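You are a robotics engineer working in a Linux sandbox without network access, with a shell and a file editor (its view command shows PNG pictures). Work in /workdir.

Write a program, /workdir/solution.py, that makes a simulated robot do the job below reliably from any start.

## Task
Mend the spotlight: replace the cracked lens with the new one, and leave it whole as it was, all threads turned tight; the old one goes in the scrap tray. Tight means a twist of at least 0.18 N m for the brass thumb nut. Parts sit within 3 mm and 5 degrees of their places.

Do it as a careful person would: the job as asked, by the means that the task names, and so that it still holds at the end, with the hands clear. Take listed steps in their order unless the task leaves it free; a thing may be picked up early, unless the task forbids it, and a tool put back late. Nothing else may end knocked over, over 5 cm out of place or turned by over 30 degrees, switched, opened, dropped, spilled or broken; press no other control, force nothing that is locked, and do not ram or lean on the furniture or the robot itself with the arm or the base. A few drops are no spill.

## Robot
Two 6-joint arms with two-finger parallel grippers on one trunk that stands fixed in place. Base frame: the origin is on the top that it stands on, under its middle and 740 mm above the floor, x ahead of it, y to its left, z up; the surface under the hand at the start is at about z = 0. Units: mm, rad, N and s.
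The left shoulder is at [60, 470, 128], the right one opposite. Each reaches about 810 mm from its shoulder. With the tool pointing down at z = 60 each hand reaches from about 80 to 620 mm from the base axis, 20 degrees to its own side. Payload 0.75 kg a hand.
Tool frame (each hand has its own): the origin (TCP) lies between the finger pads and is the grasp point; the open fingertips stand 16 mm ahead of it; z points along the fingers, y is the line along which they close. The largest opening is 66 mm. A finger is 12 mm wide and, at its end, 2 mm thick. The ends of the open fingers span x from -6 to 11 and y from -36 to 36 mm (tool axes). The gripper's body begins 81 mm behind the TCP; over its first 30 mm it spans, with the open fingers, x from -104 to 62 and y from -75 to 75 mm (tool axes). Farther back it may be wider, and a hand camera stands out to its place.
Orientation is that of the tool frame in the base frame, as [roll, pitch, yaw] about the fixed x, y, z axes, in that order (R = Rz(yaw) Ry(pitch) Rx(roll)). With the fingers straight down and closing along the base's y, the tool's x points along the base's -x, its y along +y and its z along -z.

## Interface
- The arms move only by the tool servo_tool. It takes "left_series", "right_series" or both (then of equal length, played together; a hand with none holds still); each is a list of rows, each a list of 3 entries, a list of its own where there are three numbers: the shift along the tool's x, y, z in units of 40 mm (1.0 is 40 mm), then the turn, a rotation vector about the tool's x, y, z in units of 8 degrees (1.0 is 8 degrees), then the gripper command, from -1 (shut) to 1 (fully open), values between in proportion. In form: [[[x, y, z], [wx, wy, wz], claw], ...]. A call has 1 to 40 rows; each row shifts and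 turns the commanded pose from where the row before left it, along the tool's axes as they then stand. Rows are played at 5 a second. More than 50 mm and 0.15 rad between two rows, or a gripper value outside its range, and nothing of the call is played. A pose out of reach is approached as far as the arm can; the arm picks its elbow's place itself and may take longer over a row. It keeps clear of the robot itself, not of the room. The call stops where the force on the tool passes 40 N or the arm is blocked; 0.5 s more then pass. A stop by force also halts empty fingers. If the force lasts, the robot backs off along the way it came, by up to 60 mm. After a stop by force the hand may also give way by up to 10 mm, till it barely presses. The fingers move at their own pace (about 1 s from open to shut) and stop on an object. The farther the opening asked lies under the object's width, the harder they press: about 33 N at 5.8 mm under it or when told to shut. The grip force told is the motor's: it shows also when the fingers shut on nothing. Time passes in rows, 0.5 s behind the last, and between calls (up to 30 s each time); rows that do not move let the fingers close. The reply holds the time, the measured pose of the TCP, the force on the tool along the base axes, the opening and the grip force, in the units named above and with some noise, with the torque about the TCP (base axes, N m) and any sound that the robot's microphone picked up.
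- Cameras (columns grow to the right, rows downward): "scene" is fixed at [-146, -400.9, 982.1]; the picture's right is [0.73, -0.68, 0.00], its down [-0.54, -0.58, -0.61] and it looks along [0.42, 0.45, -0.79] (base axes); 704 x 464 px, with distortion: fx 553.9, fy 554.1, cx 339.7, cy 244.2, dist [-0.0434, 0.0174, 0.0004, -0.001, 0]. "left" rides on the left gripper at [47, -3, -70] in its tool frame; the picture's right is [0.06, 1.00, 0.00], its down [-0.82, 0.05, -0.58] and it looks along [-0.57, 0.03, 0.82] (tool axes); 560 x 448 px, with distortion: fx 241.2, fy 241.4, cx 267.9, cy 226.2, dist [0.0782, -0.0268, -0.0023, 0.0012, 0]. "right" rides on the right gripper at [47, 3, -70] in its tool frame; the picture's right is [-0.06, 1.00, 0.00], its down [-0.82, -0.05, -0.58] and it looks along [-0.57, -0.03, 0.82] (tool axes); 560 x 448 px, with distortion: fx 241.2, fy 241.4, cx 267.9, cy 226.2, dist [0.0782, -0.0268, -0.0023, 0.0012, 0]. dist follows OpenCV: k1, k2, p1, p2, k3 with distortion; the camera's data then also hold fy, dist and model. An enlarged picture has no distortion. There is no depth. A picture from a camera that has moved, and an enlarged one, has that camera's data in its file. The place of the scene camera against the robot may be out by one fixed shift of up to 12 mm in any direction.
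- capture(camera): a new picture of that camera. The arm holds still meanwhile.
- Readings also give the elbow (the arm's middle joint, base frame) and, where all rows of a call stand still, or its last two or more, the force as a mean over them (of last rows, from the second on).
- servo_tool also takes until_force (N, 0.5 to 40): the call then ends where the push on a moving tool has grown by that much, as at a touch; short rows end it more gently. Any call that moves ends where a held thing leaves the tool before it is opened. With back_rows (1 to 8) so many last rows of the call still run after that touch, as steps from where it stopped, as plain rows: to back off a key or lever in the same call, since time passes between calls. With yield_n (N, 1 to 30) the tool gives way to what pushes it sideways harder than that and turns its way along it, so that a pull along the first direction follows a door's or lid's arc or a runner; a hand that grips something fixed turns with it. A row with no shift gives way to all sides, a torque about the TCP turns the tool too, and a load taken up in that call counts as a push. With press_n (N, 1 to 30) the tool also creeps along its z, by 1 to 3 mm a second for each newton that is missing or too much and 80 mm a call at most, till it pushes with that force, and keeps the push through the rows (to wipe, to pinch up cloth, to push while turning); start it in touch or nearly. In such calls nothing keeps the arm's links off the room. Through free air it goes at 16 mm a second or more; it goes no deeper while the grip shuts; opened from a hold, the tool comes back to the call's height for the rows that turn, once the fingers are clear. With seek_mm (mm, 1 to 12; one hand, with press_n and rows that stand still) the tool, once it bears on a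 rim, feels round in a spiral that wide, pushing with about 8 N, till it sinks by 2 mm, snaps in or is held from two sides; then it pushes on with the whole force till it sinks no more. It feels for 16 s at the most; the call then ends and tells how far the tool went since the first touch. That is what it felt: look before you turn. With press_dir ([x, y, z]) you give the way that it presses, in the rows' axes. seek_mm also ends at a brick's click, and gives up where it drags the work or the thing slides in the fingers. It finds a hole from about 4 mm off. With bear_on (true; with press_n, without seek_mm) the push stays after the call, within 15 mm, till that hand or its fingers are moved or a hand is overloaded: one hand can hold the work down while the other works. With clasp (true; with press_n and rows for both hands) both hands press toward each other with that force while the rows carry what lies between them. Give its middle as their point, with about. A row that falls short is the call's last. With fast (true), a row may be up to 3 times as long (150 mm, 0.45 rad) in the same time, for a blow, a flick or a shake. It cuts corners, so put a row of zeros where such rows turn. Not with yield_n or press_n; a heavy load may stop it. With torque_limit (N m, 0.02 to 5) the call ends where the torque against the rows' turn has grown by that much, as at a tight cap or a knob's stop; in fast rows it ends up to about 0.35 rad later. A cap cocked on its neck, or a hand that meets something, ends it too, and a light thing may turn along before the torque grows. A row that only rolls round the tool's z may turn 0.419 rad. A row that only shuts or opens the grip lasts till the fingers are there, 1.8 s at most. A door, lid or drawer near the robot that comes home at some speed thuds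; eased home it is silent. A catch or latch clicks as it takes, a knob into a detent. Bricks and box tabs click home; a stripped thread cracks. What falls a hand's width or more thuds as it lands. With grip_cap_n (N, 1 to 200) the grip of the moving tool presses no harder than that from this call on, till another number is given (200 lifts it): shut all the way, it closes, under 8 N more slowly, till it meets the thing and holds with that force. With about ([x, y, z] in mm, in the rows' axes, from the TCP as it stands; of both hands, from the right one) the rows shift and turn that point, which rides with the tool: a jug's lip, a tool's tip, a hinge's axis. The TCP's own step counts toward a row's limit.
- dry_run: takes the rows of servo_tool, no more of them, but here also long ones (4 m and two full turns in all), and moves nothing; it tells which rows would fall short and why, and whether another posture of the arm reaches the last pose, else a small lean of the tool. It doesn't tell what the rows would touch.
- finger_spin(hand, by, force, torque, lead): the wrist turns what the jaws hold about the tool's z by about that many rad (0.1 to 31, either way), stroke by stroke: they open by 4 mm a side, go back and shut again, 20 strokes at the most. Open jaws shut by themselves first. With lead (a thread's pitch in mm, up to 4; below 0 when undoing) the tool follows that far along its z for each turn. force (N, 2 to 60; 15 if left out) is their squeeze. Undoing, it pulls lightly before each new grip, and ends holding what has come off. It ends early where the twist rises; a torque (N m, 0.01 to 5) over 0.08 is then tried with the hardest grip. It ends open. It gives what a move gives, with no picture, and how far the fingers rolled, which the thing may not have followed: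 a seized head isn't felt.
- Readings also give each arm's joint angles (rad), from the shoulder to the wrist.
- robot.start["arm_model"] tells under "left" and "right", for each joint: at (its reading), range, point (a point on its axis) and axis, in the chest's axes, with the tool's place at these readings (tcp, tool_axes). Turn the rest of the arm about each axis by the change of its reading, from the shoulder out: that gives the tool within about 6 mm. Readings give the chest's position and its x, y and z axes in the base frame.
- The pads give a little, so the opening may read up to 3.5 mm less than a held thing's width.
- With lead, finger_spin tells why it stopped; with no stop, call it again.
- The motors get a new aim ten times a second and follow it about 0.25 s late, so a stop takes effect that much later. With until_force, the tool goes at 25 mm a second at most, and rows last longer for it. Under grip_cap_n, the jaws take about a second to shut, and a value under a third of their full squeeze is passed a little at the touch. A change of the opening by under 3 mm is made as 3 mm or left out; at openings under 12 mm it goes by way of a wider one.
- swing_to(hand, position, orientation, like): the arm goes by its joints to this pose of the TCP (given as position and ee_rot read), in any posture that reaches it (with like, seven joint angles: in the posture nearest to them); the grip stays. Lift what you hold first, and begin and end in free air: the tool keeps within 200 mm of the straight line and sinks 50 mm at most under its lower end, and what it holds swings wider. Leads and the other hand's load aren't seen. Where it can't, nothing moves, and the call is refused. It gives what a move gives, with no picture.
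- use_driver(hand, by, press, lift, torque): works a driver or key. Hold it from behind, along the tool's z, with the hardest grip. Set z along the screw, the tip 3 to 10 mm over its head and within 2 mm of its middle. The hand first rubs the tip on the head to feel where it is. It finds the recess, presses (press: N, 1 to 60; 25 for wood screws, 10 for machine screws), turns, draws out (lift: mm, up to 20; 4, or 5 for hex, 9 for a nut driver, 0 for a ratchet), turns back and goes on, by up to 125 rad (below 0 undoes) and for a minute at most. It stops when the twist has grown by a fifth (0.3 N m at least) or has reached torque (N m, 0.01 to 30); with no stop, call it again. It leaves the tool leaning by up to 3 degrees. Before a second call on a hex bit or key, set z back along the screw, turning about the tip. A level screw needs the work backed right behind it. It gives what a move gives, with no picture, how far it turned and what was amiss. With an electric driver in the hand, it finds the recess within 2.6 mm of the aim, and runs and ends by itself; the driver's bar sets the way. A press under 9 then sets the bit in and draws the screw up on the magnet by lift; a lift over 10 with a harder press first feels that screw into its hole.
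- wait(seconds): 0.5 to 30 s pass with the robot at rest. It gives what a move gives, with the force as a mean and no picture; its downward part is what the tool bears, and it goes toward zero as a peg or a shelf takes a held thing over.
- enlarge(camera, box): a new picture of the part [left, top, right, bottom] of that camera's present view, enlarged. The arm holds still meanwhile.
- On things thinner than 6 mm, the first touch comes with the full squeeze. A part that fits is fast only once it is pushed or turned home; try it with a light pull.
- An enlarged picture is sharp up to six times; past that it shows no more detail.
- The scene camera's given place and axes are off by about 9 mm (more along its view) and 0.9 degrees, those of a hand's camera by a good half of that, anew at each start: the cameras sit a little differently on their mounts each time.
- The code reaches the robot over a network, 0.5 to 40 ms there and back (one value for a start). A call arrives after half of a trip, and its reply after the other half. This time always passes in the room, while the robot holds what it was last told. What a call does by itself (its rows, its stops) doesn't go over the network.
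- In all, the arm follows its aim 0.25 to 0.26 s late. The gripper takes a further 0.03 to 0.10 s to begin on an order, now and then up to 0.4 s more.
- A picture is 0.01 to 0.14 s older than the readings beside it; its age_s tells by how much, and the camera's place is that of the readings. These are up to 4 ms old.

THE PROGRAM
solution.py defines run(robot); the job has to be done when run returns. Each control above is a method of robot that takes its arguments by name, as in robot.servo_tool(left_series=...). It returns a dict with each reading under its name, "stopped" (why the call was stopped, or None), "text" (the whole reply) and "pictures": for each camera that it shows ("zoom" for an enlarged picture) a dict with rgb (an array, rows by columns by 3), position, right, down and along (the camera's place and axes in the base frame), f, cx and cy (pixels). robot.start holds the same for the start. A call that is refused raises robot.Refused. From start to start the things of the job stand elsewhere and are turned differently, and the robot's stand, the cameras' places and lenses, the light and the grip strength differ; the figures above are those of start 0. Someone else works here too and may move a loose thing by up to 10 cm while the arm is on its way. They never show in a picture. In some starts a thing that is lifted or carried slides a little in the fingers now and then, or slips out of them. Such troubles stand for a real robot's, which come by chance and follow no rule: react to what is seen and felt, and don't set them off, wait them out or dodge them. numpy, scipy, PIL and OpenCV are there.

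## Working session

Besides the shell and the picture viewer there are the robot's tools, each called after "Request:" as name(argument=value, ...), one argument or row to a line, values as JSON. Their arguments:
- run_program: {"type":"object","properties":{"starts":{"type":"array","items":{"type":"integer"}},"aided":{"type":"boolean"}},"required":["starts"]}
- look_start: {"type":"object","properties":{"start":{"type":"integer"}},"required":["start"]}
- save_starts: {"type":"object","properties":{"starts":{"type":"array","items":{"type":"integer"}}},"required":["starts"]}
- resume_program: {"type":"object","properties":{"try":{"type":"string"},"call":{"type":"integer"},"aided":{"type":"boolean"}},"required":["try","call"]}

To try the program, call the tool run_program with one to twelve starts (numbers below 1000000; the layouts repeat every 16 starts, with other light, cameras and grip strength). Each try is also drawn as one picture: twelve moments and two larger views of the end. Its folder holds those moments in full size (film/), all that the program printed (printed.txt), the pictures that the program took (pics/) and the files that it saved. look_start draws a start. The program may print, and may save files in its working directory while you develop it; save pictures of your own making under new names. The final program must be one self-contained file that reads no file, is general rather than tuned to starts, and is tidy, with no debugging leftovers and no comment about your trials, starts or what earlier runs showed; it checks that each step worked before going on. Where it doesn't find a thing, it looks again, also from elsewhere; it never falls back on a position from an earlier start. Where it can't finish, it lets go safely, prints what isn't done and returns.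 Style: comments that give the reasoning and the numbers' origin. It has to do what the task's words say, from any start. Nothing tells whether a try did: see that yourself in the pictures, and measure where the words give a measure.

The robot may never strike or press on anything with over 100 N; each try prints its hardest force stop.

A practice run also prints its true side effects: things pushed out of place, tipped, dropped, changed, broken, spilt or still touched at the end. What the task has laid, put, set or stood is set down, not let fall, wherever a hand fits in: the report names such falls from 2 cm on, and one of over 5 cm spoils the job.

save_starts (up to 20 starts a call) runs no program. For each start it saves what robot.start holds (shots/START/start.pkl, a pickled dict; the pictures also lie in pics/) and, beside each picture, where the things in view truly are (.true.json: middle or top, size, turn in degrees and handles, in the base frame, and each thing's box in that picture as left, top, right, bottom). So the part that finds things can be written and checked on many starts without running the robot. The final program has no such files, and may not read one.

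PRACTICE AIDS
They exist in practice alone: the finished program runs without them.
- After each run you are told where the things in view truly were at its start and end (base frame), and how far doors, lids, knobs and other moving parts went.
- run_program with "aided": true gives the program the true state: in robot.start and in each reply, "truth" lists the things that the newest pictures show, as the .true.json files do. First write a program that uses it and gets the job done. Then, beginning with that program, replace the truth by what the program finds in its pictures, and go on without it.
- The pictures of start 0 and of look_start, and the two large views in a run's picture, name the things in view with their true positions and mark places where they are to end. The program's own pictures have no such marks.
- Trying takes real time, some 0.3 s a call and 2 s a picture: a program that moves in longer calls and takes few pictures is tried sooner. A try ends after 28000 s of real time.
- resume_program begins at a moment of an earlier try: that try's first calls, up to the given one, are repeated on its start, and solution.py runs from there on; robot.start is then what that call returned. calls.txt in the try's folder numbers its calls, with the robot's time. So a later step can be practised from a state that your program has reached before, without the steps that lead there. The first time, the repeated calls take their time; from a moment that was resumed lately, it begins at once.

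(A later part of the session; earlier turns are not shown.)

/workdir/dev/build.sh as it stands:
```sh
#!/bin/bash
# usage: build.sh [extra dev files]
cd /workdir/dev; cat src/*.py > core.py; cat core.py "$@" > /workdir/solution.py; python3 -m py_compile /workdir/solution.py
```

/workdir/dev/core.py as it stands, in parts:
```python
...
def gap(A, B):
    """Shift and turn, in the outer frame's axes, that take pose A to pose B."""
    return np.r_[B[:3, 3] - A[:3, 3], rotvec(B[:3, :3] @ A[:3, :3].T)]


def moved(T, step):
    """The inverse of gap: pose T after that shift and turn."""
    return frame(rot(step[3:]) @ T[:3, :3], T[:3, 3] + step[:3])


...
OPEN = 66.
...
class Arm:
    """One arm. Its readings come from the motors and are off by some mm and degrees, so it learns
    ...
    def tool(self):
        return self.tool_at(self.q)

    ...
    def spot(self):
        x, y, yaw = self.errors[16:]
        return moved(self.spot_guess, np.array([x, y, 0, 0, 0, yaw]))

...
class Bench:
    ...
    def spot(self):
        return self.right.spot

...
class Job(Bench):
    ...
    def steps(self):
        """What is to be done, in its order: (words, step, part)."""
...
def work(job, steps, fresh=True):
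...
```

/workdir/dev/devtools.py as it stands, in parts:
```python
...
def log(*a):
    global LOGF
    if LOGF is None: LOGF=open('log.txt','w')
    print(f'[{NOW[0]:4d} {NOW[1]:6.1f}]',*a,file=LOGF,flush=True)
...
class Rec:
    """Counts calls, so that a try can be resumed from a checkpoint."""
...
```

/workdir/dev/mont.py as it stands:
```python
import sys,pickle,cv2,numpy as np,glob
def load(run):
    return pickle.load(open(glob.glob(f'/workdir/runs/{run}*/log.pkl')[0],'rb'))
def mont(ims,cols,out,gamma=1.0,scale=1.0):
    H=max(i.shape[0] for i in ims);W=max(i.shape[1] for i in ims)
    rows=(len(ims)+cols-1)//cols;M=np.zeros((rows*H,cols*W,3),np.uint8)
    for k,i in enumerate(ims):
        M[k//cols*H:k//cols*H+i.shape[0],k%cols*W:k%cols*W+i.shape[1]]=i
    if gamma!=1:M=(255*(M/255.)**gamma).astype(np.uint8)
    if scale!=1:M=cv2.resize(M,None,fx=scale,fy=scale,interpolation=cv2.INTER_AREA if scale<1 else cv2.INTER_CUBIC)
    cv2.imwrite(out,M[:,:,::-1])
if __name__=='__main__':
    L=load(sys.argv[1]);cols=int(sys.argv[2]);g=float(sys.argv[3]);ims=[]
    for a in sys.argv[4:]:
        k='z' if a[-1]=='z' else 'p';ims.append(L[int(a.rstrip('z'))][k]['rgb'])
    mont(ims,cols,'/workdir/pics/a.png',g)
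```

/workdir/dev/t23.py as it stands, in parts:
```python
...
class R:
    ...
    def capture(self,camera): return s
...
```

```bash
cd /workdir/dev; for r in 028_start48 028_start36; do echo $r; grep -h 'MISHAP\|TROUBLE\|identify\|tray\|judge\| move \|twist' /workdir/runs/$r/log.txt | grep -v ' pic ' | cut -c1-170; done; grep -c . /workdir/runs/028_start48/calls.txt; cat /workdir/runs/028_start48/printed.txt
```

```text
028_start48
[  44   55.6] survey scrap tray 0.97 [ 312.81 -258.1 ]
[  44   55.6]   move new lens left cost 0.2 room 32 tilt 0 lean [ -0. -10.] pinch [ 0.  0. 12.] 52
[  86  110.3]   move new lens left cost 0.2 room 32 tilt 0 lean [ -0. -10.] pinch [ 0.  0. 12.] 52
[  90  119.8]   judge 0.121 -0.01
[  94  124.6]   judge 0.117 -0.01
[ 102  139.1]   judge 0.096 -0.01
[ 257  416.8] STEP put the cracked lens in the scrap tray
[ 265  429.8]   judge 0.152 -0.43
[ 273  441.5]   tray 0.52 0.53 [ 316.08 -256.06]
[ 276  445.2]   judge 0.138 -0.45
[ 287  458.1]   tray 0.75 0.95 [ 314.72 -254.91]
[ 289  459.4]   judge 0.152 -0.46
[ 293  467.1]   judge 0.111 -0.04
[ 297  471.8]   judge 0.106 -0.0
[ 305  485.1]   judge 0.09 -0.01
[ 321  498.7]   judge 0.111 -0.01
[ 475  735.8]     twist [0.   0.21] 22.6
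[ 476  736.7]     twist [0.   0.21 0.22] 22.6
[ 477  737.6]     twist [0.   0.21 0.22 0.3 ] 22.6
[ 538  865.3]     twist [0.   0.21] 22.6
[ 539  866.2]     twist [0.   0.21 0.3 ] 22.6
028_start36
[  53   67.8] survey scrap tray 0.97 [ 380.04 -392.57]
[ 203  335.1] STEP put the cracked lens in the scrap tray
[ 211  344.3]   judge 0.14 -0.43
[ 219  356.5]   tray 0.58 0.62 [ 382.   -392.66]
[ 222  359.6]   judge 0.15 -0.44
[ 234  372.3]   tray 0.79 0.98 [ 382.44 -390.01]
[ 236  373.5]   judge 0.158 -0.45
[ 240  382.2]   judge 0.099 0.0
[ 244  387.1]   judge 0.091 0.0
[ 252  401.6]   judge 0.083 -0.02
[ 270  414.9]   judge 0.109 -0.0
[ 413  639.6]     twist [0.   0.24] 22.7
[ 414  640.5]     twist [0.   0.24 0.26] 22.7
[ 415  641.4]     twist [0.   0.24 0.26 0.34] 22.7
[ 481  776.5]     twist [0.   0.32] 22.7
[ 482  777.5]     twist [0.   0.32 0.4 ] 22.8
552
The spotlight is mended.
```

```bash
cd /workdir/dev; cat > y5.py <<'E'


# practice only: lets held parts fall at random moments
_play=Arm.play;_DROP=dict(rng=None,n=0,rows=0,job=None)
HAZARD,MAXDROPS=1/140,4
def play(self,aims,step=25.,turn=.12,**options):
    D=_DROP
    if D['rng'] is None:D['rng']=np.random.default_rng(int(abs(self.robot.start['pictures']['scene']['rgb'].astype(np.int64).sum())))
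    if self.load and not options and D['n']<MAXDROPS and self.claw<-.9:
        cur=self.aim;done=[]
        for aim in aims:
            way=gap(cur,aim);count=int(np.ceil(max(1,np.linalg.norm(way[:3])/step,np.linalg.norm(way[3:])/turn)))
            for k in range(count):
                cur=moved(cur,way/count);done.append(cur);D['rows']+=1
                if D['rng'].random()<HAZARD:
                    _play(self,done,step*1.01,turn*1.01);D['n']+=1;part=self.load;P=self.tool@part.held
                    self.claw=float(np.clip(2*(self.gripped+12)/OPEN-1,-1,1));_play(self,[self.aim,self.aim]);self.claw=-1.
                    r=self.robot.wait(seconds=1.5);r=self.robot.capture(camera='scene');w='nut' if 'nut' in part.name else part.name
                    log('DROP',part.name,'from',P[:3,3]-D['job'].spot[:3,3],'->',[(np.round(np.array(t['centre'])-D['job'].spot[:3,3]).tolist(),t['yaw'],t.get('tilt')) for t in r.get('truth',[]) if w in t['name'] and 'centre' in t])
                    return _play(self,[self.aim,self.aim])
    return _play(self,aims,step,turn,**options)
Arm.play=play
def run(robot):
    robot=Rec(robot);job=_DROP['job']=Job(robot);work(job,job.steps());log('ROWS',_DROP['rows'])
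E
./build.sh devtools.py y5.py
cat > ld <<'E'
#!/bin/bash
# usage: ld RUNPREFIX [width]: drops and what followed
for r in /workdir/runs/$1*; do echo "== $(basename $r)"; grep -h 'DROP\|MISHAP\|TROUBLE\|identify\| move \|ROWS\|  # ' $r/log.txt | grep -v ' pic \|torque_limit' | cut -c1-${2:-190}; done
E
chmod +x ld
```

```text
(no output)
```

Request:
run_program(
  starts=[50,51,52,53,54,55],
  aided=true,
)

```text
start 50: the program ran to its end; ended at 933 s after 612 calls; force stops 0; side effects: none; picture: runs/029_start50/film.png
truly, at the start (base frame, mm): new lens middle [154.0, -2.0, 9.0], turned 41.0 degrees; lens retainer middle [290.0, -80.0, 137.0], turned -90.0 degrees; light shade middle [290.0, -80.0, 174.0], turned -90.0 degrees; brass thumb nut middle [290.0, -20.0, 160.0], turned -90.0 degrees; brass thumb nut middle [290.0, -140.0, 160.0], turned -90.0 degrees; cracked lens middle [290.0, -80.0, 134.0], turned -90.0 degrees; scrap tray top [449.0, -336.0, 4.0], turned -99.0 degrees; stopwatch middle [160.0, 340.0, 9.0], turned -78.0 degrees; scrap tray middle [449.0, -336.0, 15.0], turned -99.0 degrees; leaflet middle [555.0, 238.0, 133.0], turned -110.0 degrees
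truly, at the end (base frame, mm): new lens middle [290.0, -81.0, 134.0], turned -8.0 degrees; lens retainer middle [290.0, -81.0, 137.0], turned -90.0 degrees; light shade middle [290.0, -79.0, 174.0], turned -90.0 degrees; brass thumb nut middle [290.0, -20.0, 161.0], turned 120.0 degrees; brass thumb nut middle [290.0, -140.0, 161.0], turned -179.0 degrees; cracked lens middle [449.0, -336.0, 13.0], turned -80.0 degrees; scrap tray top [449.0, -336.0, 4.0], turned -99.0 degrees; stopwatch middle [160.0, 340.0, 9.0], turned -78.0 degrees; scrap tray middle [449.0, -336.0, 15.0], turned -99.0 degrees; leaflet middle [555.0, 238.0, 133.0], turned -110.0 degrees
Trying again: the right nut has left the fingers.
Trying again: neither hand can get at the right nut.
Trying again: neither hand can get at the right nut.
Trying again: the retainer has left the fingers.
The spotlight is mended.

start 51: the program ran to its end; ended at 250 s after 170 calls; force stops 0; side effects: none; picture: runs/029_start51/film.png
truly, at the start (base frame, mm): new lens middle [144.0, -21.0, 9.0], turned -130.0 degrees; lens retainer middle [290.0, -80.0, 137.0], turned -90.0 degrees; light shade middle [290.0, -80.0, 174.0], turned -90.0 degrees; brass thumb nut middle [290.0, -20.0, 160.0], turned -90.0 degrees; brass thumb nut middle [290.0, -140.0, 160.0], turned -90.0 degrees; cracked lens middle [290.0, -80.0, 134.0], turned -90.0 degrees; scrap tray top [247.0, -292.0, 4.0], turned -96.0 degrees; leaflet middle [461.0, 282.0, 133.0], turned -94.0 degrees; scrap tray middle [247.0, -292.0, 15.0], turned -96.0 degrees; stopwatch middle [160.0, 340.0, 9.0], turned -78.0 degrees
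truly, at the end (base frame, mm): new lens middle [144.0, -21.0, 9.0], turned -130.0 degrees; lens retainer middle [290.0, -80.0, 137.0], turned -90.0 degrees; light shade middle [290.0, -80.0, 174.0], turned -90.0 degrees; brass thumb nut middle [290.0, -20.0, 160.0], turned -90.0 degrees; brass thumb nut middle [268.0, -181.0, 9.0], turned -3.0 degrees; cracked lens middle [290.0, -80.0, 134.0], turned -90.0 degrees; scrap tray top [247.0, -293.0, 4.0], turned -95.0 degrees; leaflet middle [461.0, 282.0, 133.0], turned -94.0 degrees; scrap tray middle [247.0, -293.0, 15.0], turned -95.0 degrees; stopwatch middle [160.0, 340.0, 9.0], turned -78.0 degrees
Trying again: the right nut has left the fingers.
Trying again: the right nut is not where it was.
Trying again: neither hand can get at the right nut.
Trying again: neither hand can get at the right nut.
Trying again: neither hand can get at the right nut.
Trying again: neither hand can get at the right nut.
Trying again: neither hand can get at the right nut.
Trying again: neither hand can get at the right nut.
Trying again: neither hand can get at the right nut.
Trying again: neither hand can get at the right nut.
Stopped: neither hand can get at the right nut. Not done: take the right nut off; take the left nut off; take the shade off; take the retainer off; put the cracked lens in the scrap tray; put the new lens in its place; put the retainer in its place; put the shade in its place; put the right nut on and tighten it; put the left nut on and tighten it.

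start 52: the program ran to its end; ended at 498 s after 311 calls; force stops 1, the hardest at 40 N; side effects: none; picture: runs/029_start52/film.png
truly, at the start (base frame, mm): new lens middle [168.0, 29.0, 9.0], turned 120.0 degrees; lens retainer middle [290.0, -80.0, 137.0], turned -90.0 degrees; light shade middle [290.0, -80.0, 174.0], turned -90.0 degrees; brass thumb nut middle [290.0, -20.0, 160.0], turned -90.0 degrees; brass thumb nut middle [290.0, -140.0, 160.0], turned -90.0 degrees; cracked lens middle [290.0, -80.0, 134.0], turned -90.0 degrees; scrap tray top [386.0, -383.0, 4.0], turned -103.0 degrees; scrap tray middle [386.0, -383.0, 15.0], turned -103.0 degrees; leaflet middle [497.0, 292.0, 133.0], turned -110.0 degrees; stopwatch middle [160.0, 340.0, 9.0], turned -78.0 degrees
truly, at the end (base frame, mm): new lens middle [168.0, 29.0, 9.0], turned 120.0 degrees; lens retainer middle [255.0, -484.0, 73.0], turned 90.0 degrees; light shade middle [142.0, -150.0, 26.0], turned -14.0 degrees; brass thumb nut middle [220.0, -328.0, 9.0], turned 171.0 degrees; brass thumb nut middle [204.0, -269.0, 9.0], turned 164.0 degrees; cracked lens middle [290.0, -80.0, 134.0], turned -90.0 degrees; scrap tray top [388.0, -391.0, 4.0], turned -101.0 degrees; scrap tray middle [388.0, -391.0, 15.0], turned -101.0 degrees; leaflet middle [497.0, 292.0, 133.0], turned -110.0 degrees; stopwatch middle [160.0, 340.0, 9.0], turned -78.0 degrees
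Trying again: the retainer has left the fingers.
Trying again: the retainer has left the fingers.
Trying again: a move was stopped: stopped in row 1 (right hand): the force on the tool passed its limit at 40 N (the readings are from after the stop); the commanded pose is now the measured one.
Trying again: the retainer has left the fingers.
Stopped: the retainer is nowhere to be seen. Not done: take the retainer off; put the cracked lens in the scrap tray; put the new lens in its place; put the retainer in its place; put the shade in its place; put the right nut on and tighten it; put the left nut on and tighten it.

start 53: the program ran to its end; ended at 664 s after 441 calls; force stops 0; side effects: none; picture: runs/029_start53/film.png
truly, at the start (base frame, mm): new lens middle [246.0, -220.0, 9.0], turned -28.0 degrees; lens retainer middle [290.0, -80.0, 137.0], turned -90.0 degrees; light shade middle [290.0, -80.0, 174.0], turned -90.0 degrees; brass thumb nut middle [290.0, -20.0, 160.0], turned -90.0 degrees; brass thumb nut middle [290.0, -140.0, 160.0], turned -90.0 degrees; cracked lens middle [290.0, -80.0, 134.0], turned -90.0 degrees; scrap tray top [490.0, -336.0, 4.0], turned -87.0 degrees; leaflet middle [449.0, 315.0, 133.0], turned -89.0 degrees; stopwatch middle [160.0, 340.0, 9.0], turned -78.0 degrees; scrap tray middle [490.0, -336.0, 15.0], turned -87.0 degrees
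truly, at the end (base frame, mm): new lens middle [179.0, -255.0, 9.0], turned 136.0 degrees; lens retainer middle [117.0, -92.0, 32.0], turned -85.0 degrees; light shade middle [79.0, -128.0, 26.0], turned -11.0 degrees; brass thumb nut middle [269.0, -338.0, 9.0], turned 116.0 degrees; brass thumb nut middle [254.0, -281.0, 9.0], turned 147.0 degrees; cracked lens middle [290.0, -80.0, 134.0], turned -90.0 degrees; scrap tray top [490.0, -336.0, 4.0], turned -87.0 degrees; leaflet middle [449.0, 315.0, 133.0], turned -89.0 degrees; stopwatch middle [160.0, 340.0, 9.0], turned -78.0 degrees; scrap tray middle [490.0, -336.0, 15.0], turned -87.0 degrees
Trying again: the new lens finds no footing there.
Trying again: the new lens finds no footing there.
Trying again: the new lens finds no footing there.
Trying again: the new lens finds no footing there.
Trying again: the new lens has left the fingers.
Trying again: the left nut has left the fingers.
Trying again: neither hand can get at the left nut.
Trying again: neither hand can get at the left nut.
Trying again: the left nut has left the fingers.
Trying again: the retainer has left the fingers.
Stopped: the retainer is nowhere to be seen. Not done: take the retainer off; put the cracked lens in the scrap tray; put the new lens in its place; put the retainer in its place; put the shade in its place; put the right nut on and tighten it; put the left nut on and tighten it.

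start 54: the program ran to its end; ended at 1062 s after 696 calls; force stops 0; side effects: none; picture: runs/029_start54/film.png
truly, at the start (base frame, mm): new lens middle [175.0, -58.0, 9.0], turned 95.0 degrees; lens retainer middle [290.0, -80.0, 137.0], turned -90.0 degrees; light shade middle [290.0, -80.0, 174.0], turned -90.0 degrees; brass thumb nut middle [290.0, -20.0, 160.0], turned -90.0 degrees; brass thumb nut middle [290.0, -140.0, 160.0], turned -90.0 degrees; cracked lens middle [290.0, -80.0, 134.0], turned -90.0 degrees; scrap tray top [377.0, -350.0, 4.0], turned -95.0 degrees; scrap tray middle [377.0, -350.0, 15.0], turned -95.0 degrees; stopwatch middle [160.0, 340.0, 9.0], turned -78.0 degrees
truly, at the end (base frame, mm): new lens middle [289.0, -80.0, 134.0], turned -70.0 degrees; lens retainer middle [290.0, -80.0, 137.0], turned -90.0 degrees; light shade middle [289.0, -79.0, 174.0], turned -90.0 degrees; brass thumb nut middle [290.0, -20.0, 161.0], turned 150.0 degrees; brass thumb nut middle [290.0, -140.0, 161.0], turned 79.0 degrees; cracked lens middle [384.0, -350.0, 13.0], turned -74.0 degrees; scrap tray top [377.0, -350.0, 4.0], turned -95.0 degrees; scrap tray middle [377.0, -350.0, 15.0], turned -95.0 degrees; stopwatch middle [160.0, 340.0, 9.0], turned -78.0 degrees
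Trying again: the cracked lens has left the fingers.
Trying again: the retainer is not where it was.
Trying again: the retainer has left the fingers.
Trying again: the shade has left the fingers.
Trying again: the shade has left the fingers.
The spotlight is mended.

start 55: the program ran to its end; ended at 1062 s after 705 calls; force stops 0; side effects: none; picture: runs/029_start55/film.png
truly, at the start (base frame, mm): new lens middle [168.0, -59.0, 9.0], turned 176.0 degrees; lens retainer middle [290.0, -80.0, 137.0], turned -90.0 degrees; light shade middle [290.0, -80.0, 174.0], turned -90.0 degrees; brass thumb nut middle [290.0, -20.0, 160.0], turned -90.0 degrees; brass thumb nut middle [290.0, -140.0, 160.0], turned -90.0 degrees; cracked lens middle [290.0, -80.0, 134.0], turned -90.0 degrees; scrap tray top [303.0, -338.0, 4.0], turned -119.0 degrees; scrap tray middle [303.0, -338.0, 15.0], turned -119.0 degrees; stopwatch middle [160.0, 340.0, 9.0], turned -78.0 degrees; leaflet middle [482.0, 243.0, 133.0], turned -94.0 degrees
truly, at the end (base frame, mm): new lens middle [291.0, -80.0, 134.0], turned 10.0 degrees; lens retainer middle [290.0, -80.0, 137.0], turned -90.0 degrees; light shade middle [290.0, -81.0, 174.0], turned -90.0 degrees; brass thumb nut middle [290.0, -20.0, 161.0], turned 121.0 degrees; brass thumb nut middle [290.0, -140.0, 161.0], turned 99.0 degrees; cracked lens middle [299.0, -342.0, 13.0], turned -91.0 degrees; scrap tray top [300.0, -342.0, 4.0], turned -120.0 degrees; scrap tray middle [300.0, -342.0, 15.0], turned -120.0 degrees; leaflet middle [482.0, 243.0, 133.0], turned -94.0 degrees; stopwatch middle [160.0, 340.0, 9.0], turned -78.0 degrees
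Trying again: the left nut has left the fingers.
Trying again: the new lens is not where it was.
Trying again: the retainer has left the fingers.
Trying again: the retainer has slid in the fingers.
Trying again: the shade has left the fingers.
The spotlight is mended.
```

```bash
cd /workdir/dev; ./ld 029 175 | awk '/^==/{n=0} {n++; if(n<26)print}'
```

```text
== 029_start50
[  82  140.9]   # servo_tool {} time: 140.9 | heard: thud
[  84  142.9] DROP right nut from [ -46.9  -125.97  177.89] -> [([10.0, 62.0, 160.0], -90.0, 0), ([-95.0, -329.0, 9.0], 97.0, 180)]
[  85  144.3] MISHAP the right nut has left the fingers
[  93  154.8]   identify right nut 55 [(0.56, 49, 90, [-10.9, 7.2]), (0.47, 64, 90, [5.3, 4.8]), (0.4, 50, 50, [4.9, 7.3]), (0.39, 68, 50, [5.5, 3.5])] [285.59 -74.75 155.01] 
[  93  154.8]   move right nut right cost 109.5 room 0 tilt 97 lean [ 1.91 -6.9 ] pinch [0.  0.  6.5] 26
[  93  154.8] MISHAP neither hand can get at the right nut
[ 100  161.9]   identify right nut 55 [(0.49, 66, 90, [5.7, 4.8]), (0.44, 65, 50, [-1.5, 8.1]), (0.43, 68, 50, [-0.8, 4.3]), (0.43, 68, 50, [-6.1, 6.2])] [285.42 -80.33 171.3 
[ 103  168.2]   identify right nut 55 [(0.58, 55, 90, [-3.7, 6.7]), (0.51, 61, 90, [4.0, 5.7]), (0.5, 58, 90, [6.2, 6.9]), (0.46, 67, 50, [2.8, 14.1])] [265.83 -83.66 162.17] 
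[ 103  168.2]   move right nut right cost 109.6 room -4 tilt 97 lean [-23.67 -12.44] pinch [ 0.  0. 14.] 26
[ 103  168.2] MISHAP neither hand can get at the right nut
[ 110  177.7]   identify right nut 55 [(0.44, 56, 90, [-3.8, 10.1]), (0.4, 67, 50, [1.5, 8.7]), (0.4, 67, 50, [-6.2, 7.7]), (0.4, 50, 90, [-3.3, 9.0])] [269.58 -69.6  162.4 ] 
[ 113  183.9]   identify right nut 55 [(0.48, 57, 90, [8.2, 9.0]), (0.47, 59, 50, [15.4, 9.7]), (0.47, 57, 50, [-1.6, 1.6]), (0.45, 49, 50, [5.0, 3.3])] [280.24 -70.32 174.28]
[ 122  197.1]   identify right nut 50 [(0.85, 89, 180, [-2.6, 0.3]), (0.52, 72, 0, [-4.4, 0.2]), (0.52, 52, 50, [-0.6, 0.7]), (0.48, 63, 50, [-1.7, 1.1])] [ 174.42 -416.75    
[ 122  197.1]   move right nut right cost 8.4 room 17 tilt 180 lean [-27.98  28.26] pinch [0.  0.  6.5] 26
[ 149  236.3]   move right nut right cost 2.0 room 26 tilt 90 lean [-34.78 -19.75] pinch [ 0.   0.  11.5] 26
[ 266  425.4] DROP retainer from [  0.02  -1.82 179.21] -> [([10.0, -2.0, 176.0], -90.0, 0)]
[ 267  427.1] MISHAP the retainer has left the fingers
[ 275  435.1]   identify retainer 28 [(0.89, 134, 0, [-0.5, 0.1]), (0.89, 134, 0, [-0.5, 0.1]), (0.88, 134, 0, [-0.5, 0.1]), (0.5, 139, 0, [-7.0, 2.4])] [280.82 -83.42 175.2 ]
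[ 275  435.1]   move retainer right cost 0.2 room 31 tilt 0 lean [-9.87 -0.  ] pinch [ 0.   0.  19.5] 55.5
[ 299  467.1] DROP retainer from [ -45.93 -313.29   -0.74] -> [([-36.0, -314.0, 12.0], -120.0, 0)]
[ 370  551.3] DROP new lens from [  0.57   0.83 125.82] -> [([10.0, 1.0, 134.0], -8.0, 0)]
[ 612  933.0] ROWS 346
== 029_start51
[  90  152.2]   # servo_tool {} time: 152.2 | heard: thud
[  92  154.2] DROP right nut from [ -1.01 -61.98 172.22] -> [([3.0, 58.0, 160.0], -90.0, 0), ([-19.0, -103.0, 9.0], -3.0, 180)]
[  93  155.6] MISHAP the right nut has left the fingers
[ 101  167.7]   identify right nut 55 [(0.5, 66, 90, [13.6, 5.3]), (0.48, 65, 50, [6.1, 7.1]), (0.47, 64, 90, [9.1, 6.3]), (0.47, 53, 50, [-1.1, 8.2])] [289.6  -84.31 179.25] 
[ 101  167.7]   move right nut right cost 8.2 room 2 tilt 95 lean [  2.25 -25.16] pinch [ 0.   0.  11.5] 26
[ 105  176.9] MISHAP the right nut is not where it was
[ 112  186.2]   identify right nut 55 [(0.54, 62, 90, [-0.8, 7.7]), (0.53, 67, 90, [3.9, 0.6]), (0.51, 64, 50, [-1.5, 7.9]), (0.49, 67, 50, [-5.6, 8.1])] [290.49 -77.53 165.13
[ 112  186.2]   move right nut right cost 109.5 room -4 tilt 98 lean [  1.06 -17.58] pinch [ 0.   0.  11.5] 26
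[ 112  186.2] MISHAP neither hand can get at the right nut
[ 119  193.2]   identify right nut 55 [(0.49, 69, 90, [6.8, 4.3]), (0.48, 49, 50, [2.5, 9.5]), (0.46, 70, 90, [1.8, 3.4]), (0.46, 69, 90, [-0.4, 5.8])] [289.9  -82.82 172.37] 
[ 122  199.4]   identify right nut 55 [(0.56, 58, 90, [1.3, 5.5]), (0.55, 40, 90, [-7.9, 4.4]), (0.53, 57, 90, [-0.5, 8.9]), (0.51, 59, 50, [4.5, 6.6])] [290.18 -68.37 166.99]
[ 122  199.4]   move right nut right cost 108.3 room -7 tilt 95 lean [  3.03 -47.5 ] pinch [ 0.   0.  11.5] 26
[ 122  199.4] MISHAP neither hand can get at the right nut
[ 129  208.4]   identify right nut 55 [(0.51, 68, 90, [7.0, 5.9]), (0.51, 67, 50, [-6.4, 3.3]), (0.5, 68, 50, [-3.5, 6.8]), (0.5, 68, 50, [-7.4, 6.1])] [289.62 -83.08 172.73] 
[ 129  208.4]   move right nut right cost 108.5 room -9 tilt 96 lean [  1.55 -45.86] pinch [ 0.   0.  11.5] 26
[ 129  208.4] MISHAP neither hand can get at the right nut
[ 136  215.2]   identify right nut 55 [(0.61, 54, 90, [-2.8, 8.3]), (0.48, 72, 90, [4.0, 3.9]), (0.48, 63, 50, [-1.1, 8.5]), (0.44, 75, 90, [0.9, 0.5])] [290.94 -71.02 163.26]
[ 136  215.2]   move right nut right cost 109.4 room 0 tilt 98 lean [-12.14 -12.4 ] pinch [0.  0.  6.5] 26
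[ 136  215.2] MISHAP neither hand can get at the right nut
[ 143  221.9]   identify right nut 55 [(0.61, 54, 90, [-2.6, 10.0]), (0.56, 57, 90, [-2.3, 2.3]), (0.49, 68, 50, [-6.8, 6.1]), (0.49, 65, 90, [0.9, 1.6])] [290.61 -71.16 163.5
[ 143  221.9]   move right nut right cost 109.4 room 0 tilt 100 lean [-12.02 -13.57] pinch [0.  0.  6.5] 26
[ 143  221.9] MISHAP neither hand can get at the right nut
[ 150  228.3]   identify right nut 55 [(0.52, 69, 90, [-6.1, 8.3]), (0.52, 67, 90, [10.7, 5.6]), (0.49, 65, 50, [2.8, 3.5]), (0.49, 61, 90, [-5.8, 7.4])] [291.75 -84.7  159.92
[ 150  228.3]   move right nut right cost 108.8 room -9 tilt 98 lean [ 19.61 -46.35] pinch [ 0.   0.  11.5] 26
== 029_start52
[ 182  306.6]   # servo_tool {} time: 306.6 | heard: thud | stopped in row 8 (right hand): the held thing left the tool; the commanded pose is now the measured one
[ 182  306.6] MISHAP the retainer has left the fingers
[ 190  314.2]   identify retainer 28 [(0.3, 141, 12, [-12.2, 4.0]), (0.25, 62, 0, [0.3, 1.5]), (0.23, 166, 0, [-8.1, 2.2]), (0.22, 133, 12, [-3.5, 4.3])] [280.48 -95.61 148.67
[ 193  319.9]   identify retainer 28 [(0.2, 132, 12, [8.9, 11.4]), (0.19, 159, 0, [-6.1, 4.3]), (0.19, 141, 12, [10.3, 12.0]), (0.18, 187, 0, [2.0, 6.3])] [276.48 -84.76 154.0
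[ 202  333.4]   identify retainer 108 [(0.78, 248, 180, [-1.1, 0.5]), (0.78, 248, 180, [-1.1, 0.5]), (0.77, 248, 180, [-1.2, 0.5]), (0.35, 259, 180, [-1.5, 0.6])] [ 301.19 -28
[ 202  333.4]   move retainer right cost 9.4 room 11 tilt 179 lean [-2.54 40.08] pinch [ 0.  57.  11.5] 55.5
[ 219  358.5] DROP retainer from [   5.21 -203.34   93.8 ] -> [([23.0, -193.0, 12.0], -164.0, 180)]
[ 220  360.2] MISHAP the retainer has left the fingers
[ 231  370.6]   identify retainer 108 [(0.83, 190, 180, [-1.4, 0.7]), (0.83, 190, 180, [-1.4, 0.7]), (0.32, 268, 90, [-2.3, 9.5]), (0.27, 259, 180, [-4.0, 1.9])] [ 312.96 -288
[ 231  370.6]   move retainer right cost 9.6 room 10 tilt 179 lean [-10.46  39.3 ] pinch [ 0.  57.  11.5] 55.5
[ 251  402.5]   # servo_tool {} time: 402.5 | stops so far: 1, the hardest at 40 N | stopped in row 1 (right hand): the force on the tool passed its limit at 40 N (the reading
[ 251  402.5] MISHAP a move was stopped: stopped in row 1 (right hand): the force on the tool passed its limit at 40 N (the readings are from after the stop); the commanded po
[ 256  407.8] DROP retainer from [ -43.67 -414.9    98.92] -> [([-39.0, -397.0, 73.0], 91.0, 90)]
[ 257  409.6] MISHAP the retainer has left the fingers
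[ 268  423.6]   identify retainer 108 [(0.49, 169, 90, [-1.2, 4.6]), (0.39, 179, 90, [-1.0, 2.2]), (0.35, 157, 90, [-3.9, 2.7]), (0.32, 223, 90, [-0.4, 5.2])] [ 313.14 -477.74
[ 273  432.0]   identify retainer 108 [(0.31, 228, 90, [-1.0, 1.1]), (0.23, 212, 90, [-2.1, 0.9]), (0.2, 212, 90, [-2.5, 2.9]), (0.18, 265, 90, [0.5, 1.3])] [ 229.33 -504.59  
[ 304  487.3] TROUBLE the retainer is nowhere to be seen
[ 311  497.7] ROWS 270
== 029_start53
[  46   57.0]   move new lens right cost 1.2 room 17 tilt 0 lean [9.66 2.59] pinch [ 0.  0. 12.] 52
[  65   96.7] MISHAP the new lens finds no footing there
[  75  108.0] MISHAP the new lens finds no footing there
[  85  122.0] MISHAP the new lens finds no footing there
[  95  135.8] MISHAP the new lens finds no footing there
[ 103  146.7] DROP new lens from [-107.68 -166.41   64.61] -> [([-105.0, -177.0, 9.0], 136.0, 0)]
[ 104  148.5] MISHAP the new lens has left the fingers
[ 115  158.1]   identify new lens 26 [(0.8, 228, 180, [-0.4, 0.2]), (0.8, 228, 0, [-0.3, 0.2]), (0.24, 251, 90, [-0.1, 1.2]), (0.23, 255, 90, [1.6, 0.2])] [ 174.02 -253.75    
[ 204  338.3]   # servo_tool {} time: 338.3 | heard: thud
[ 206  340.3] DROP left nut from [-129.18  -67.91  106.64] -> []
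[ 207  341.7] MISHAP the left nut has left the fingers
[ 215  350.4]   identify left nut 55 [(0.52, 55, 90, [9.4, 10.5]), (0.49, 70, 90, [1.8, 6.2]), (0.45, 48, 50, [0.0, 3.5]), (0.44, 70, 90, [0.1, 4.7])] [286.56 -79.71 175.65] 1
[ 215  350.4]   move left nut right cost 108.3 room -4 tilt 100 lean [ 40.93 -40.38] pinch [ 0.   0.  11.5] 26
[ 215  350.4] MISHAP neither hand can get at the left nut
[ 222  357.1]   identify left nut 55 [(0.53, 68, 90, [-2.7, 9.2]), (0.47, 44, 90, [-2.8, 9.6]), (0.45, 65, 50, [-5.1, 4.5]), (0.4, 55, 50, [9.0, 7.7])] [286.97 -82.76 163.44] 
[ 222  357.1]   move left nut right cost 109.2 room -9 tilt 99 lean [-25.59 -50.36] pinch [ 0.   0.  11.5] 26
[ 222  357.1] MISHAP neither hand can get at the left nut
[ 229  363.8]   identify left nut 55 [(0.5, 76, 90, [-2.8, 8.8]), (0.5, 61, 90, [6.3, 2.6]), (0.45, 59, 50, [3.1, 9.1]), (0.44, 70, 90, [1.7, 4.5])] [287.07 -83.16 163.24] 99
[ 232  370.2]   identify left nut 55 [(0.5, 50, 50, [3.8, 4.0]), (0.47, 68, 50, [-4.2, 5.6]), (0.46, 64, 50, [2.8, 6.4]), (0.45, 54, 50, [3.0, 5.0])] [274.14 -82.51 167.43] 51
[ 241  383.1]   identify left nut 50 [(0.75, 90, 180, [-0.8, 0.3]), (0.67, 62, 0, [-1.1, 0.7]), (0.45, 62, 50, [-3.8, 0.7]), (0.4, 66, 50, [-0.6, 0.4])] [ 144.76 -198.96    7.
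[ 241  383.1]   move left nut right cost 7.4 room 30 tilt 180 lean [-38.33 -10.4 ] pinch [0.  0.  6.5] 26
[ 266  421.9]   move left nut right cost 2.9 room 19 tilt 90 lean [-28.48 -28.09] pinch [ 0.  0. 14.] 26
[ 280  444.2]   # servo_tool {} time: 444.2 | stopped in row 6 (right hand): the held thing left the tool; the commanded pose is now the measured one
[ 280  444.2] MISHAP the left nut has left the fingers
== 029_start54
[  47   57.7]   move new lens right cost 2.6 room 10 tilt 0 lean [-5.   -8.66] pinch [ 0.  0. 12.] 52
[ 215  352.1] DROP cracked lens from [  89.6  -271.03   21.23] -> [([84.0, -268.0, 13.0], -74.0, 0)]
[ 216  353.8] MISHAP the cracked lens has left the fingers
[ 227  363.3]   identify cracked lens 25 [(0.8, 213, 0, [-2.2, 2.7]), (0.3, 254, 90, [-0.9, 0.7]), (0.26, 259, 90, [2.3, 0.2]), (0.26, 253, 90, [-0.3, 0.7])] [ 386.32 -357.55 
[ 259  399.9]   move new lens right cost 2.6 room 10 tilt 0 lean [-5.   -8.66] pinch [ 0.  0. 12.] 52
[ 299  454.5] MISHAP the retainer is not where it was
[ 310  464.2]   identify retainer 108 [(0.77, 247, 0, [0.2, 0.5]), (0.66, 330, 90, [-1.0, 3.1]), (0.61, 315, 90, [-0.9, 3.1]), (0.6, 335, 90, [-0.8, 3.1])] [ 522.2  -171.01   
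[ 337  497.0] DROP retainer from [ -0.95   0.54 163.73] -> [([-8.0, 5.0, 137.0], -90.0, 0)]
[ 338  498.8] MISHAP the retainer has left the fingers
[ 346  507.5]   identify retainer 28 [(0.92, 109, 0, [-1.1, 1.6]), (0.88, 108, 12, [-5.3, 12.2]), (0.57, 130, 12, [-8.0, 2.5]), (0.51, 95, 0, [-7.5, 1.7])] [297.86 -84.71 136.
[ 411  578.3] DROP shade from [  0.3  -25.42 188.81] -> [([-13.0, -9.0, 184.0], -84.0, 8)]
[ 412  580.1] MISHAP the shade has left the fingers
[ 420  588.5]   identify shade 28 [(0.7, 272, 0, [1.5, 7.8]), (0.64, 272, 0, [-14.5, 7.8]), (0.64, 272, 0, [-14.5, 7.8]), (0.64, 272, 0, [-14.5, 7.8])] [292.26 -98.83 184.45] 
[ 420  588.5]   move shade right cost 2.0 room 13 tilt 8 lean [ -6.82 -10.52] pinch [ 0.  0. 20.] 56
[ 461  661.5]   # servo_tool {} time: 661.5 | heard: thud
[ 463  663.5] DROP shade from [ -8.45  -1.19 185.75] -> [([-104.0, -5.0, 26.0], -87.0, 0)]
[ 464  665.2] MISHAP the shade has left the fingers
[ 472  674.0]   identify shade 28 [(0.14, 205, 12, [-8.3, 2.1]), (0.13, 235, 12, [-3.9, 4.0]), (0.11, 238, 12, [-6.4, 4.0]), (0.11, 224, 12, [-4.9, 1.9])] [293.29 -79.7  174.5
[ 475  679.7]   identify shade 28 [(0.12, 294, 12, [-1.8, 4.2]), (0.12, 239, 12, [-4.8, 5.6]), (0.11, 254, 12, [-2.5, 1.2]), (0.11, 222, 12, [-10.3, 2.2])] [283.08 -82.31 172.
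[ 481  687.1]   identify shade 108 [(0.8, 282, 0, [-0.6, 0.2]), (0.8, 282, 0, [-0.6, 0.2]), (0.44, 63, 180, [-2.5, 1.9]), (0.43, 116, 78, [-0.4, 0.9])] [200.73 -93.97  26.01] 
[ 481  687.1]   move shade right cost 0.4 room 28 tilt 0 lean [  0.67 -19.8 ] pinch [ 0.  0. 20.] 56
[ 696 1062.3] ROWS 532
== 029_start55
[ 136  241.3] DROP left nut from [-112.64 -133.65   43.17] -> [([-110.0, -134.0, 9.0], -158.0, 0), ([-95.0, -196.0, 9.0], 150.0, 0)]
[ 137  242.8] MISHAP the left nut has left the fingers
[ 148  252.5]   identify left nut 50 [(0.69, 66, 0, [-3.7, 0.6]), (0.34, 90, 180, [-0.2, 3.9]), (0.31, 68, 50, [-1.0, 1.1]), (0.3, 68, 50, [-1.1, 0.5])] [ 174.76 -214.49    4.
[ 239  379.8] MISHAP the new lens is not where it was
[ 250  392.4]   identify new lens 26 [(0.88, 213, 0, [-1.4, 2.3]), (0.87, 213, 180, [-1.5, 2.4]), (0.23, 249, 90, [-1.7, 1.4]), (0.23, 240, 90, [-0.1, 0.5])] [ 194.19 -114.81 
[ 298  456.5]   # servo_tool {} time: 456.5 | heard: thud
[ 300  458.5] DROP retainer from [ -34.3  -417.27  156.81] -> [([-39.0, -433.0, 12.0], -168.0, 0)]
[ 301  460.2] MISHAP the retainer has left the fingers
[ 312  469.3]   identify retainer 108 [(0.8, 208, 0, [-1.6, 1.0]), (0.8, 208, 0, [-1.6, 1.0]), (0.8, 207, 0, [-1.6, 1.0]), (0.38, 247, 180, [0.5, 1.0])] [ 246.81 -510.4    10.
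[ 328  494.6] MISHAP the retainer has slid in the fingers
[ 340  510.6] DROP retainer from [-156.95  -15.52    4.16] -> [([-155.0, -15.0, 12.0], -105.0, 0)]
[ 408  581.8] DROP shade from [ 63.1  -99.18 173.37] -> [([74.0, -206.0, 32.0], 112.0, 173)]
[ 409  583.6] MISHAP the shade has left the fingers
[ 417  591.5]   identify shade 28 [(0.15, 245, 0, [-6.1, 2.6]), (0.14, 264, 0, [-9.7, 1.8]), (0.13, 276, 0, [-3.4, 3.7]), (0.08, 240, 12, [-6.8, 3.0])] [318.89 -59.19 171.3 ] 
[ 420  597.4]   identify shade 28 [(0.13, 186, 0, [-10.4, 3.3]), (0.11, 280, 0, [-7.9, 5.4]), (0.11, 220, 12, [-11.1, 5.7]), (0.09, 263, 12, [-5.6, 5.7])] [ 298.26 -120.08  16
[ 426  605.8]   identify shade 108 [(0.33, 81, 180, [-1.5, 5.2]), (0.31, 126, 78, [-4.4, 4.5]), (0.31, 102, 180, [-2.5, 2.7]), (0.28, 230, 78, [-0.6, 8.2])] [ 360.79 -283.39  
[ 431  613.1]   identify shade 108 [(0.19, 225, 78, [-1.7, 1.9]), (0.18, 248, 78, [-1.9, 5.0]), (0.18, 242, 78, [-0.9, 1.7]), (0.16, 214, 78, [-1.5, 1.2])] [ 342.91 -238.94   
[ 436  620.9]   identify shade 108 [(0.63, 162, 180, [0.5, 6.8]), (0.54, 146, 180, [0.7, 5.6]), (0.41, 159, 180, [-1.4, 2.7]), (0.34, 171, 180, [1.4, 6.4])] [ 357.88 -282.6   
[ 436  620.9]   move shade right cost 11.6 room 28 tilt 173 lean [11.96  8.19] pinch [ 0. 52.  3.] 56
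[ 461  657.1]   move shade right cost 7.9 room 26 tilt 133 lean [53.61 30.67] pinch [-15.  57.   2.] 4
[ 486  698.1]   move shade right cost 2.3 room 18 tilt 78 lean [  9.63 -36.97] pinch [ 0.  0. 20.] 56
[ 705 1061.9] ROWS 435
```

```bash
cd /workdir/runs; sed -n '/STEP bring/,/\[  76/p' 029_start53/log.txt | grep -v ' pic ' | cut -c1-200 | head -40; grep errors 029_start53/log.txt; echo; ../dev/ld 029_start53 | tail -12; echo; awk '/^\[ 231/,/^\[ 257/' 029_start52/log.txt | cut -c1-220
```

```text
[  46   57.0] STEP bring the new lens within reach
[  46   57.0]   grip new lens room 8 roll 2.26 lean 0
[  46   57.0]   move new lens right cost 1.2 room 17 tilt 0 lean [9.66 2.59] pinch [ 0.  0. 12.] 52
[  47   65.3]   travel right [281.51 -79.28 291.06] -> [ 245.1  -239.03  106.44] roll 2.02 n 40 top 291 min 25 [32, 32, 32, 32, 32, 32, 31, 25, 32, 32, 32, 32, 32, 32, 32, 32, 32, 32, 32, 32]
[  50   73.7]   measure new lens 0.86 7 [ 0.73  2.34 -0.19  0.79  0.13  0.13]
[  50   73.7]   judge 0.111 -0.01
[  54   78.7]   measure new lens 0.86 3 [ 0.47  1.43  0.69 -0.22 -0.07 -0.  ]
[  54   78.7]   judge 0.11 -0.0
[  57   82.1]   at grip [-0.61 -0.61 -0.14 -0.04  0.12  0.03]
[  58   83.5]   shut new lens 50.6 [ 242.77 -221.04   22.19]
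[  59   85.0]   place for new lens [ 190. -260.    0.] tilt 0 lean [-4.99  8.57] clear 27 cost 57
[  59   85.0]   travel right [ 236.58 -225.99   48.6 ] -> [ 194.34 -257.49   61.74] roll 0.39 n 29 top 118 min 5 [5, 5, 11, 32, 32, 32, 32, 32, 32, 32, 32, 32, 32, 28, 28]
[  62   92.1]   measure new lens 0.46 40 [-0.58 -0.94 -6.44 -2.6   5.18 -0.32]
[  62   92.1]   held [ 1.2   0.01 22.28] tilt 9.9 w 50.6
[  65   96.7]       sink [ 195.79 -256.92   32.51] 2.5 [ 0.8 -3.2 27. ]
[  65   96.7] MISHAP the new lens finds no footing there
[  69  100.4]   place for new lens [ 250. -275.    0.] tilt 0 lean [-2.6   9.57] clear 25 cost 61
[  69  100.4]   travel right [ 194.94 -256.33   62.35] -> [ 254.84 -273.7    61.74] roll 0.43 n 9 top 75 min 12 [12, 25, 25, 29, 27]
[  72  103.7]   measure new lens 0.43 40 [-0.74 -0.94 -6.03 -2.58  6.05 -0.29]
[  72  103.7]   held [ 1.2   0.01 22.28] tilt 9.9 w 50.6
[  75  108.0]       sink [ 256.56 -272.87   31.8 ] 2.4 [-1.9 -1.3 26.2]
[  75  108.0] MISHAP the new lens finds no footing there
[  79  111.6]   place for new lens [ 160. -230.    0.] tilt 0 lean [-9.58  2.53] clear 29 cost 55
[  79  111.6]   travel right [ 258.1  -274.87   60.73] -> [ 161.3  -225.16   61.74] roll -0.1 n 24 top 115 min 11 [11, 30, 32, 32, 32, 32, 32, 32, 30, 32, 32, 32]
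[  82  117.7]   measure new lens 0.36 40 [ -1.57   1.64  -5.96 -14.6    5.42   0.69]
[  82  117.7]   held [ 1.2   0.01 22.28] tilt 9.9 w 50.2
[  85  122.0]       sink [ 163.03 -223.96   32.45] 2.4 [-0.9 -3.6 27.2]
[  85  122.0] MISHAP the new lens finds no footing there
[  89  125.6]   place for new lens [ 220. -275.    0.] tilt 0 lean [-2.6   9.57] clear 32 cost 33
[  89  125.6]   travel right [ 161.15 -223.56   62.57] -> [ 224.84 -273.7    61.74] roll 0.49 n 18 top 89 min 11 [11, 30, 28, 26, 27, 32, 32, 32, 32]
[  92  131.1]   measure new lens 0.43 40 [-1.59  0.71 -5.87 -0.35  6.81  0.33]
[  92  131.1]   held [ 1.2   0.01 22.28] tilt 9.9 w 50.2
[  95  135.8]       sink [ 225.44 -273.13   31.84] 2.3 [-1.7 -0.5 23.8]
[  95  135.8] MISHAP the new lens finds no footing there
[  99  139.4]   place for new lens [ 160. -230.    0.] tilt 0 lean [-9.57 -2.6 ] clear 26 cost 61
[  99  139.4]   travel right [ 226.71 -275.23   63.49] -> [ 158.7  -225.16   61.74] roll -0.52 n 21 top 89 min 11 [11, 32, 32, 32, 27, 31, 32, 32, 32, 32, 31]
[ 103  146.7] DROP new lens from [-107.68 -166.41   64.61] -> [([-105.0, -177.0, 9.0], 136.0, 0)]
[ 104  148.5] MISHAP the new lens has left the fingers
[ 110  153.3] scene fit(0.50 n877) [ -8.83   7.39 -10.99]
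[ 110  153.3]   travel right [ 175.46 -236.96  127.3 ] -> [ 176.43 -244.08  210.  ] roll 0.0 n 10 top 210 min 32 [32, 32, 32, 32, 32]
[  45   57.0] errors [-0.    0.07 -0.97  0.91  1.45  0.86] [-0.43  4.3  -0.18  0.54] [ 2.58  0.61  2.53  0.09 -0.18  0.27] [284.01 -78.34] 0.3508293762157514

[ 386  584.8]   identify retainer 108 [(0.27, 202, 90, [-0.2, 3.8]), (0.23, 289, 90, [1.2, 4.0]), (0.21, 287, 90, [-2.4, 1.7]), (0.21, 119, 90, [-3.4, 3.8])] [ 91.97 -45.99  74.57] 90
[ 388  587.4]   identify retainer 108 [(0.33, 216, 90, [0.1, 1.0]), (0.32, 233, 180, [-0.5, 1.7]), (0.3, 252, 0, [-0.7, 2.0]), (0.27, 278, 90, [-2.3, 1.3])] [  55.04 -131.83   73.71] 90
[ 393  595.7]   identify retainer 108 [(0.37, 211, 90, [-1.8, 1.1]), (0.3, 231, 90, [-4.2, 3.7]), (0.3, 188, 90, [-1.7, 2.1]), (0.29, 212, 90, [-0.8, 1.5])] [  58.7  -147.62   71.6 ] 91
[ 398  603.2]   identify retainer 108 [(0.3, 188, 180, [-1.5, 2.2]), (0.27, 221, 90, [0.1, 1.4]), (0.26, 208, 0, [-0.8, 2.9]), (0.26, 202, 180, [1.9, 0.6])] [  71.12 -129.92   11.88] 178
[ 403  611.0]   identify retainer 108 [(0.41, 114, 90, [0.6, 0.5]), (0.39, 119, 90, [0.9, 0.6]), (0.24, 238, 90, [-2.9, 1.1]), (0.23, 155, 90, [-0.8, 2.0])] [ 48.54 -12.48  73.92] 90
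[ 405  613.5]   identify retainer 108 [(0.35, 230, 90, [-1.5, 2.9]), (0.26, 179, 90, [0.0, 0.6]), (0.25, 301, 90, [-1.0, 1.5]), (0.25, 173, 180, [-5.0, 3.1])] [   8.08 -121.57   27.74] 87
[ 410  619.2]   identify retainer 108 [(0.41, 180, 90, [0.4, 2.6]), (0.4, 198, 90, [0.3, 2.2]), (0.35, 126, 90, [-1.3, 2.4]), (0.34, 201, 90, [0.6, 2.4])] [  24.5  -134.07   74.59] 88
[ 415  627.0]   identify retainer 108 [(0.2, 98, 90, [-1.4, 1.3]), (0.19, 192, 90, [0.6, 1.3]), (0.18, 199, 90, [-1.0, 1.2]), (0.18, 190, 90, [-0.1, 1.8])] [100.13 -56.67  27.7 ] 91
[ 429  645.9]   identify retainer 108 [(0.22, 89, 90, [-1.4, 0.5]), (0.21, 107, 90, [0.3, 1.8]), (0.19, 159, 90, [1.3, 0.7]), (0.18, 188, 90, [0.2, 2.3])] [ 98.57 -42.55  71.87] 90
[ 434  652.3]   identify retainer 108 [(0.22, 301, 0, [-0.7, 2.1]), (0.21, 287, 90, [-2.4, 1.0]), (0.21, 264, 180, [-6.8, 4.6]), (0.2, 278, 90, [-0.9, 0.8])] [  28.38 -119.92   13.46] 2
[ 434  652.3] TROUBLE the retainer is nowhere to be seen
[ 441  663.6] ROWS 427

[ 231  370.6]   identify retainer 108 [(0.83, 190, 180, [-1.4, 0.7]), (0.83, 190, 180, [-1.4, 0.7]), (0.32, 268, 90, [-2.3, 9.5]), (0.27, 259, 180, [-4.0, 1.9])] [ 312.96 -288.85   11.1 ] 179
[ 231  370.6]       pic 27 identify retainer
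[ 231  370.6]   move retainer right cost 9.6 room 10 tilt 179 lean [-10.46  39.3 ] pinch [ 0.  57.  11.5] 55.5
[ 232  374.4]   travel right [ 294.23 -293.91  207.57] -> [ 324.16 -286.22   86.88] roll 0.22 n 18 top 208 min 32 [32, 32, 32, 32, 32, 32, 32, 32, 32]
[ 235  378.1]   measure retainer 0.82 1 [ 0.15  0.44  0.92 -0.05 -0.56  0.03]
[ 235  378.1]       pic 28 measure retainer
[ 239  382.7]   measure retainer 0.78 1 [ 0.53  0.49  0.09  0.12 -0.18 -0.01]
[ 239  382.7]       pic 29 measure retainer
[ 242  386.2]   at grip [-0.62 -1.26 -1.2  -0.15  0.07 -0.05]
[ 243  387.8]   shut retainer 55.9 [ 267.19 -299.62   18.56]
[ 244  389.4]   place for retainer [ 250.  -481.5   73.1] tilt 90 lean [50.22  0.03] clear 27 cost 241
[ 244  389.4]   travel right [ 262.73 -302.23   50.66] -> [ 250.   -476.49   65.36] roll -2.64 n 39 top 92 min 0 [0, 25, 32, 32, 32, 32, 32, 32, 32, 32, 32, 32, 32, 32, 32, 32, 32, 32, 32, 32]
[ 247  397.9]   measure retainer 0.68 1 [ 0.08 -0.18 -0.46 -0.21  0.43 -0.47]
[ 247  397.9]       pic 30 measure retainer
[ 247  397.9]   held [-33.36  -0.26 -34.94] tilt 140.4 w 55.9
[ 250  401.4]       sink [ 253.52 -476.33   36.07] 0.0 [-2.4 -8.1 25. ]
[ 251  402.5]   # servo_tool {} time: 402.5 | stops so far: 1, the hardest at 40 N | stopped in row 1 (right hand): the force on the tool passed its limit at 40 N (the readings are from after the stop); the commanded pos
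[ 251  402.5] MISHAP a move was stopped: stopped in row 1 (right hand): the force on the tool passed its limit at 40 N (the readings are from after the stop); the commanded pose is now the measured one
[ 256  407.8] DROP retainer from [ -43.67 -414.9    98.92] -> [([-39.0, -397.0, 73.0], 91.0, 90)]
[ 257  409.6] MISHAP the retainer has left the fingers
```

```bash
cd /workdir/dev; grep -h 'pic .*\(new lens\|retainer\)' /workdir/runs/029_start53/log.txt | head -40 | awk '{printf "%s:%s ", $(NF-3)=="pic"?$(NF-2):$(NF-3),$NF}'; grep -h 'DROP ret' /workdir/runs/029_start53/log.txt; grep -n ' pic ' /workdir/runs/029_start53/log.txt | sed -n '9,14p;40,48p' | cut -c1-80; python3 kview.py 029_start53 4 11 12 13n 029_start52:30 029_start52:32 029_start52:33 029_start51:12 029_start51:14
```

```text
9:lens 10:lens 11:lens 12:lens 13:lens 14:lens 16:lens 44:retainer 46:retainer 48:retainer 50:retainer 51:retainer 52:retainer 53:retainer 54:retainer 55:retainer 56:retainer 57:retainer 58:retainer 59:retainer 60:retainer 61:retainer 30:[  46   57.0]       pic 8 scene
39:[  50   73.7]       pic 9 measure new lens
42:[  54   78.7]       pic 10 measure new lens
49:[  62   92.1]       pic 11 measure new lens
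56:[  72  103.7]       pic 12 measure new lens
63:[  82  117.7]       pic 13 measure new lens
215:[ 307  477.3]       pic 39 measure left nut
229:[ 322  497.0]       pic 40 sight
231:[ 326  500.1]       pic 41 measure shade
237:[ 334  514.1]       pic 42 measure shade
247:[ 346  527.6]       pic 43 sight
249:[ 350  530.9]       pic 44 measure retainer
258:[ 364  549.2]       pic 45 scene
260:[ 364  549.2]       pic 46 identify retainer
263:[ 367  554.7]       pic 47 scene
```

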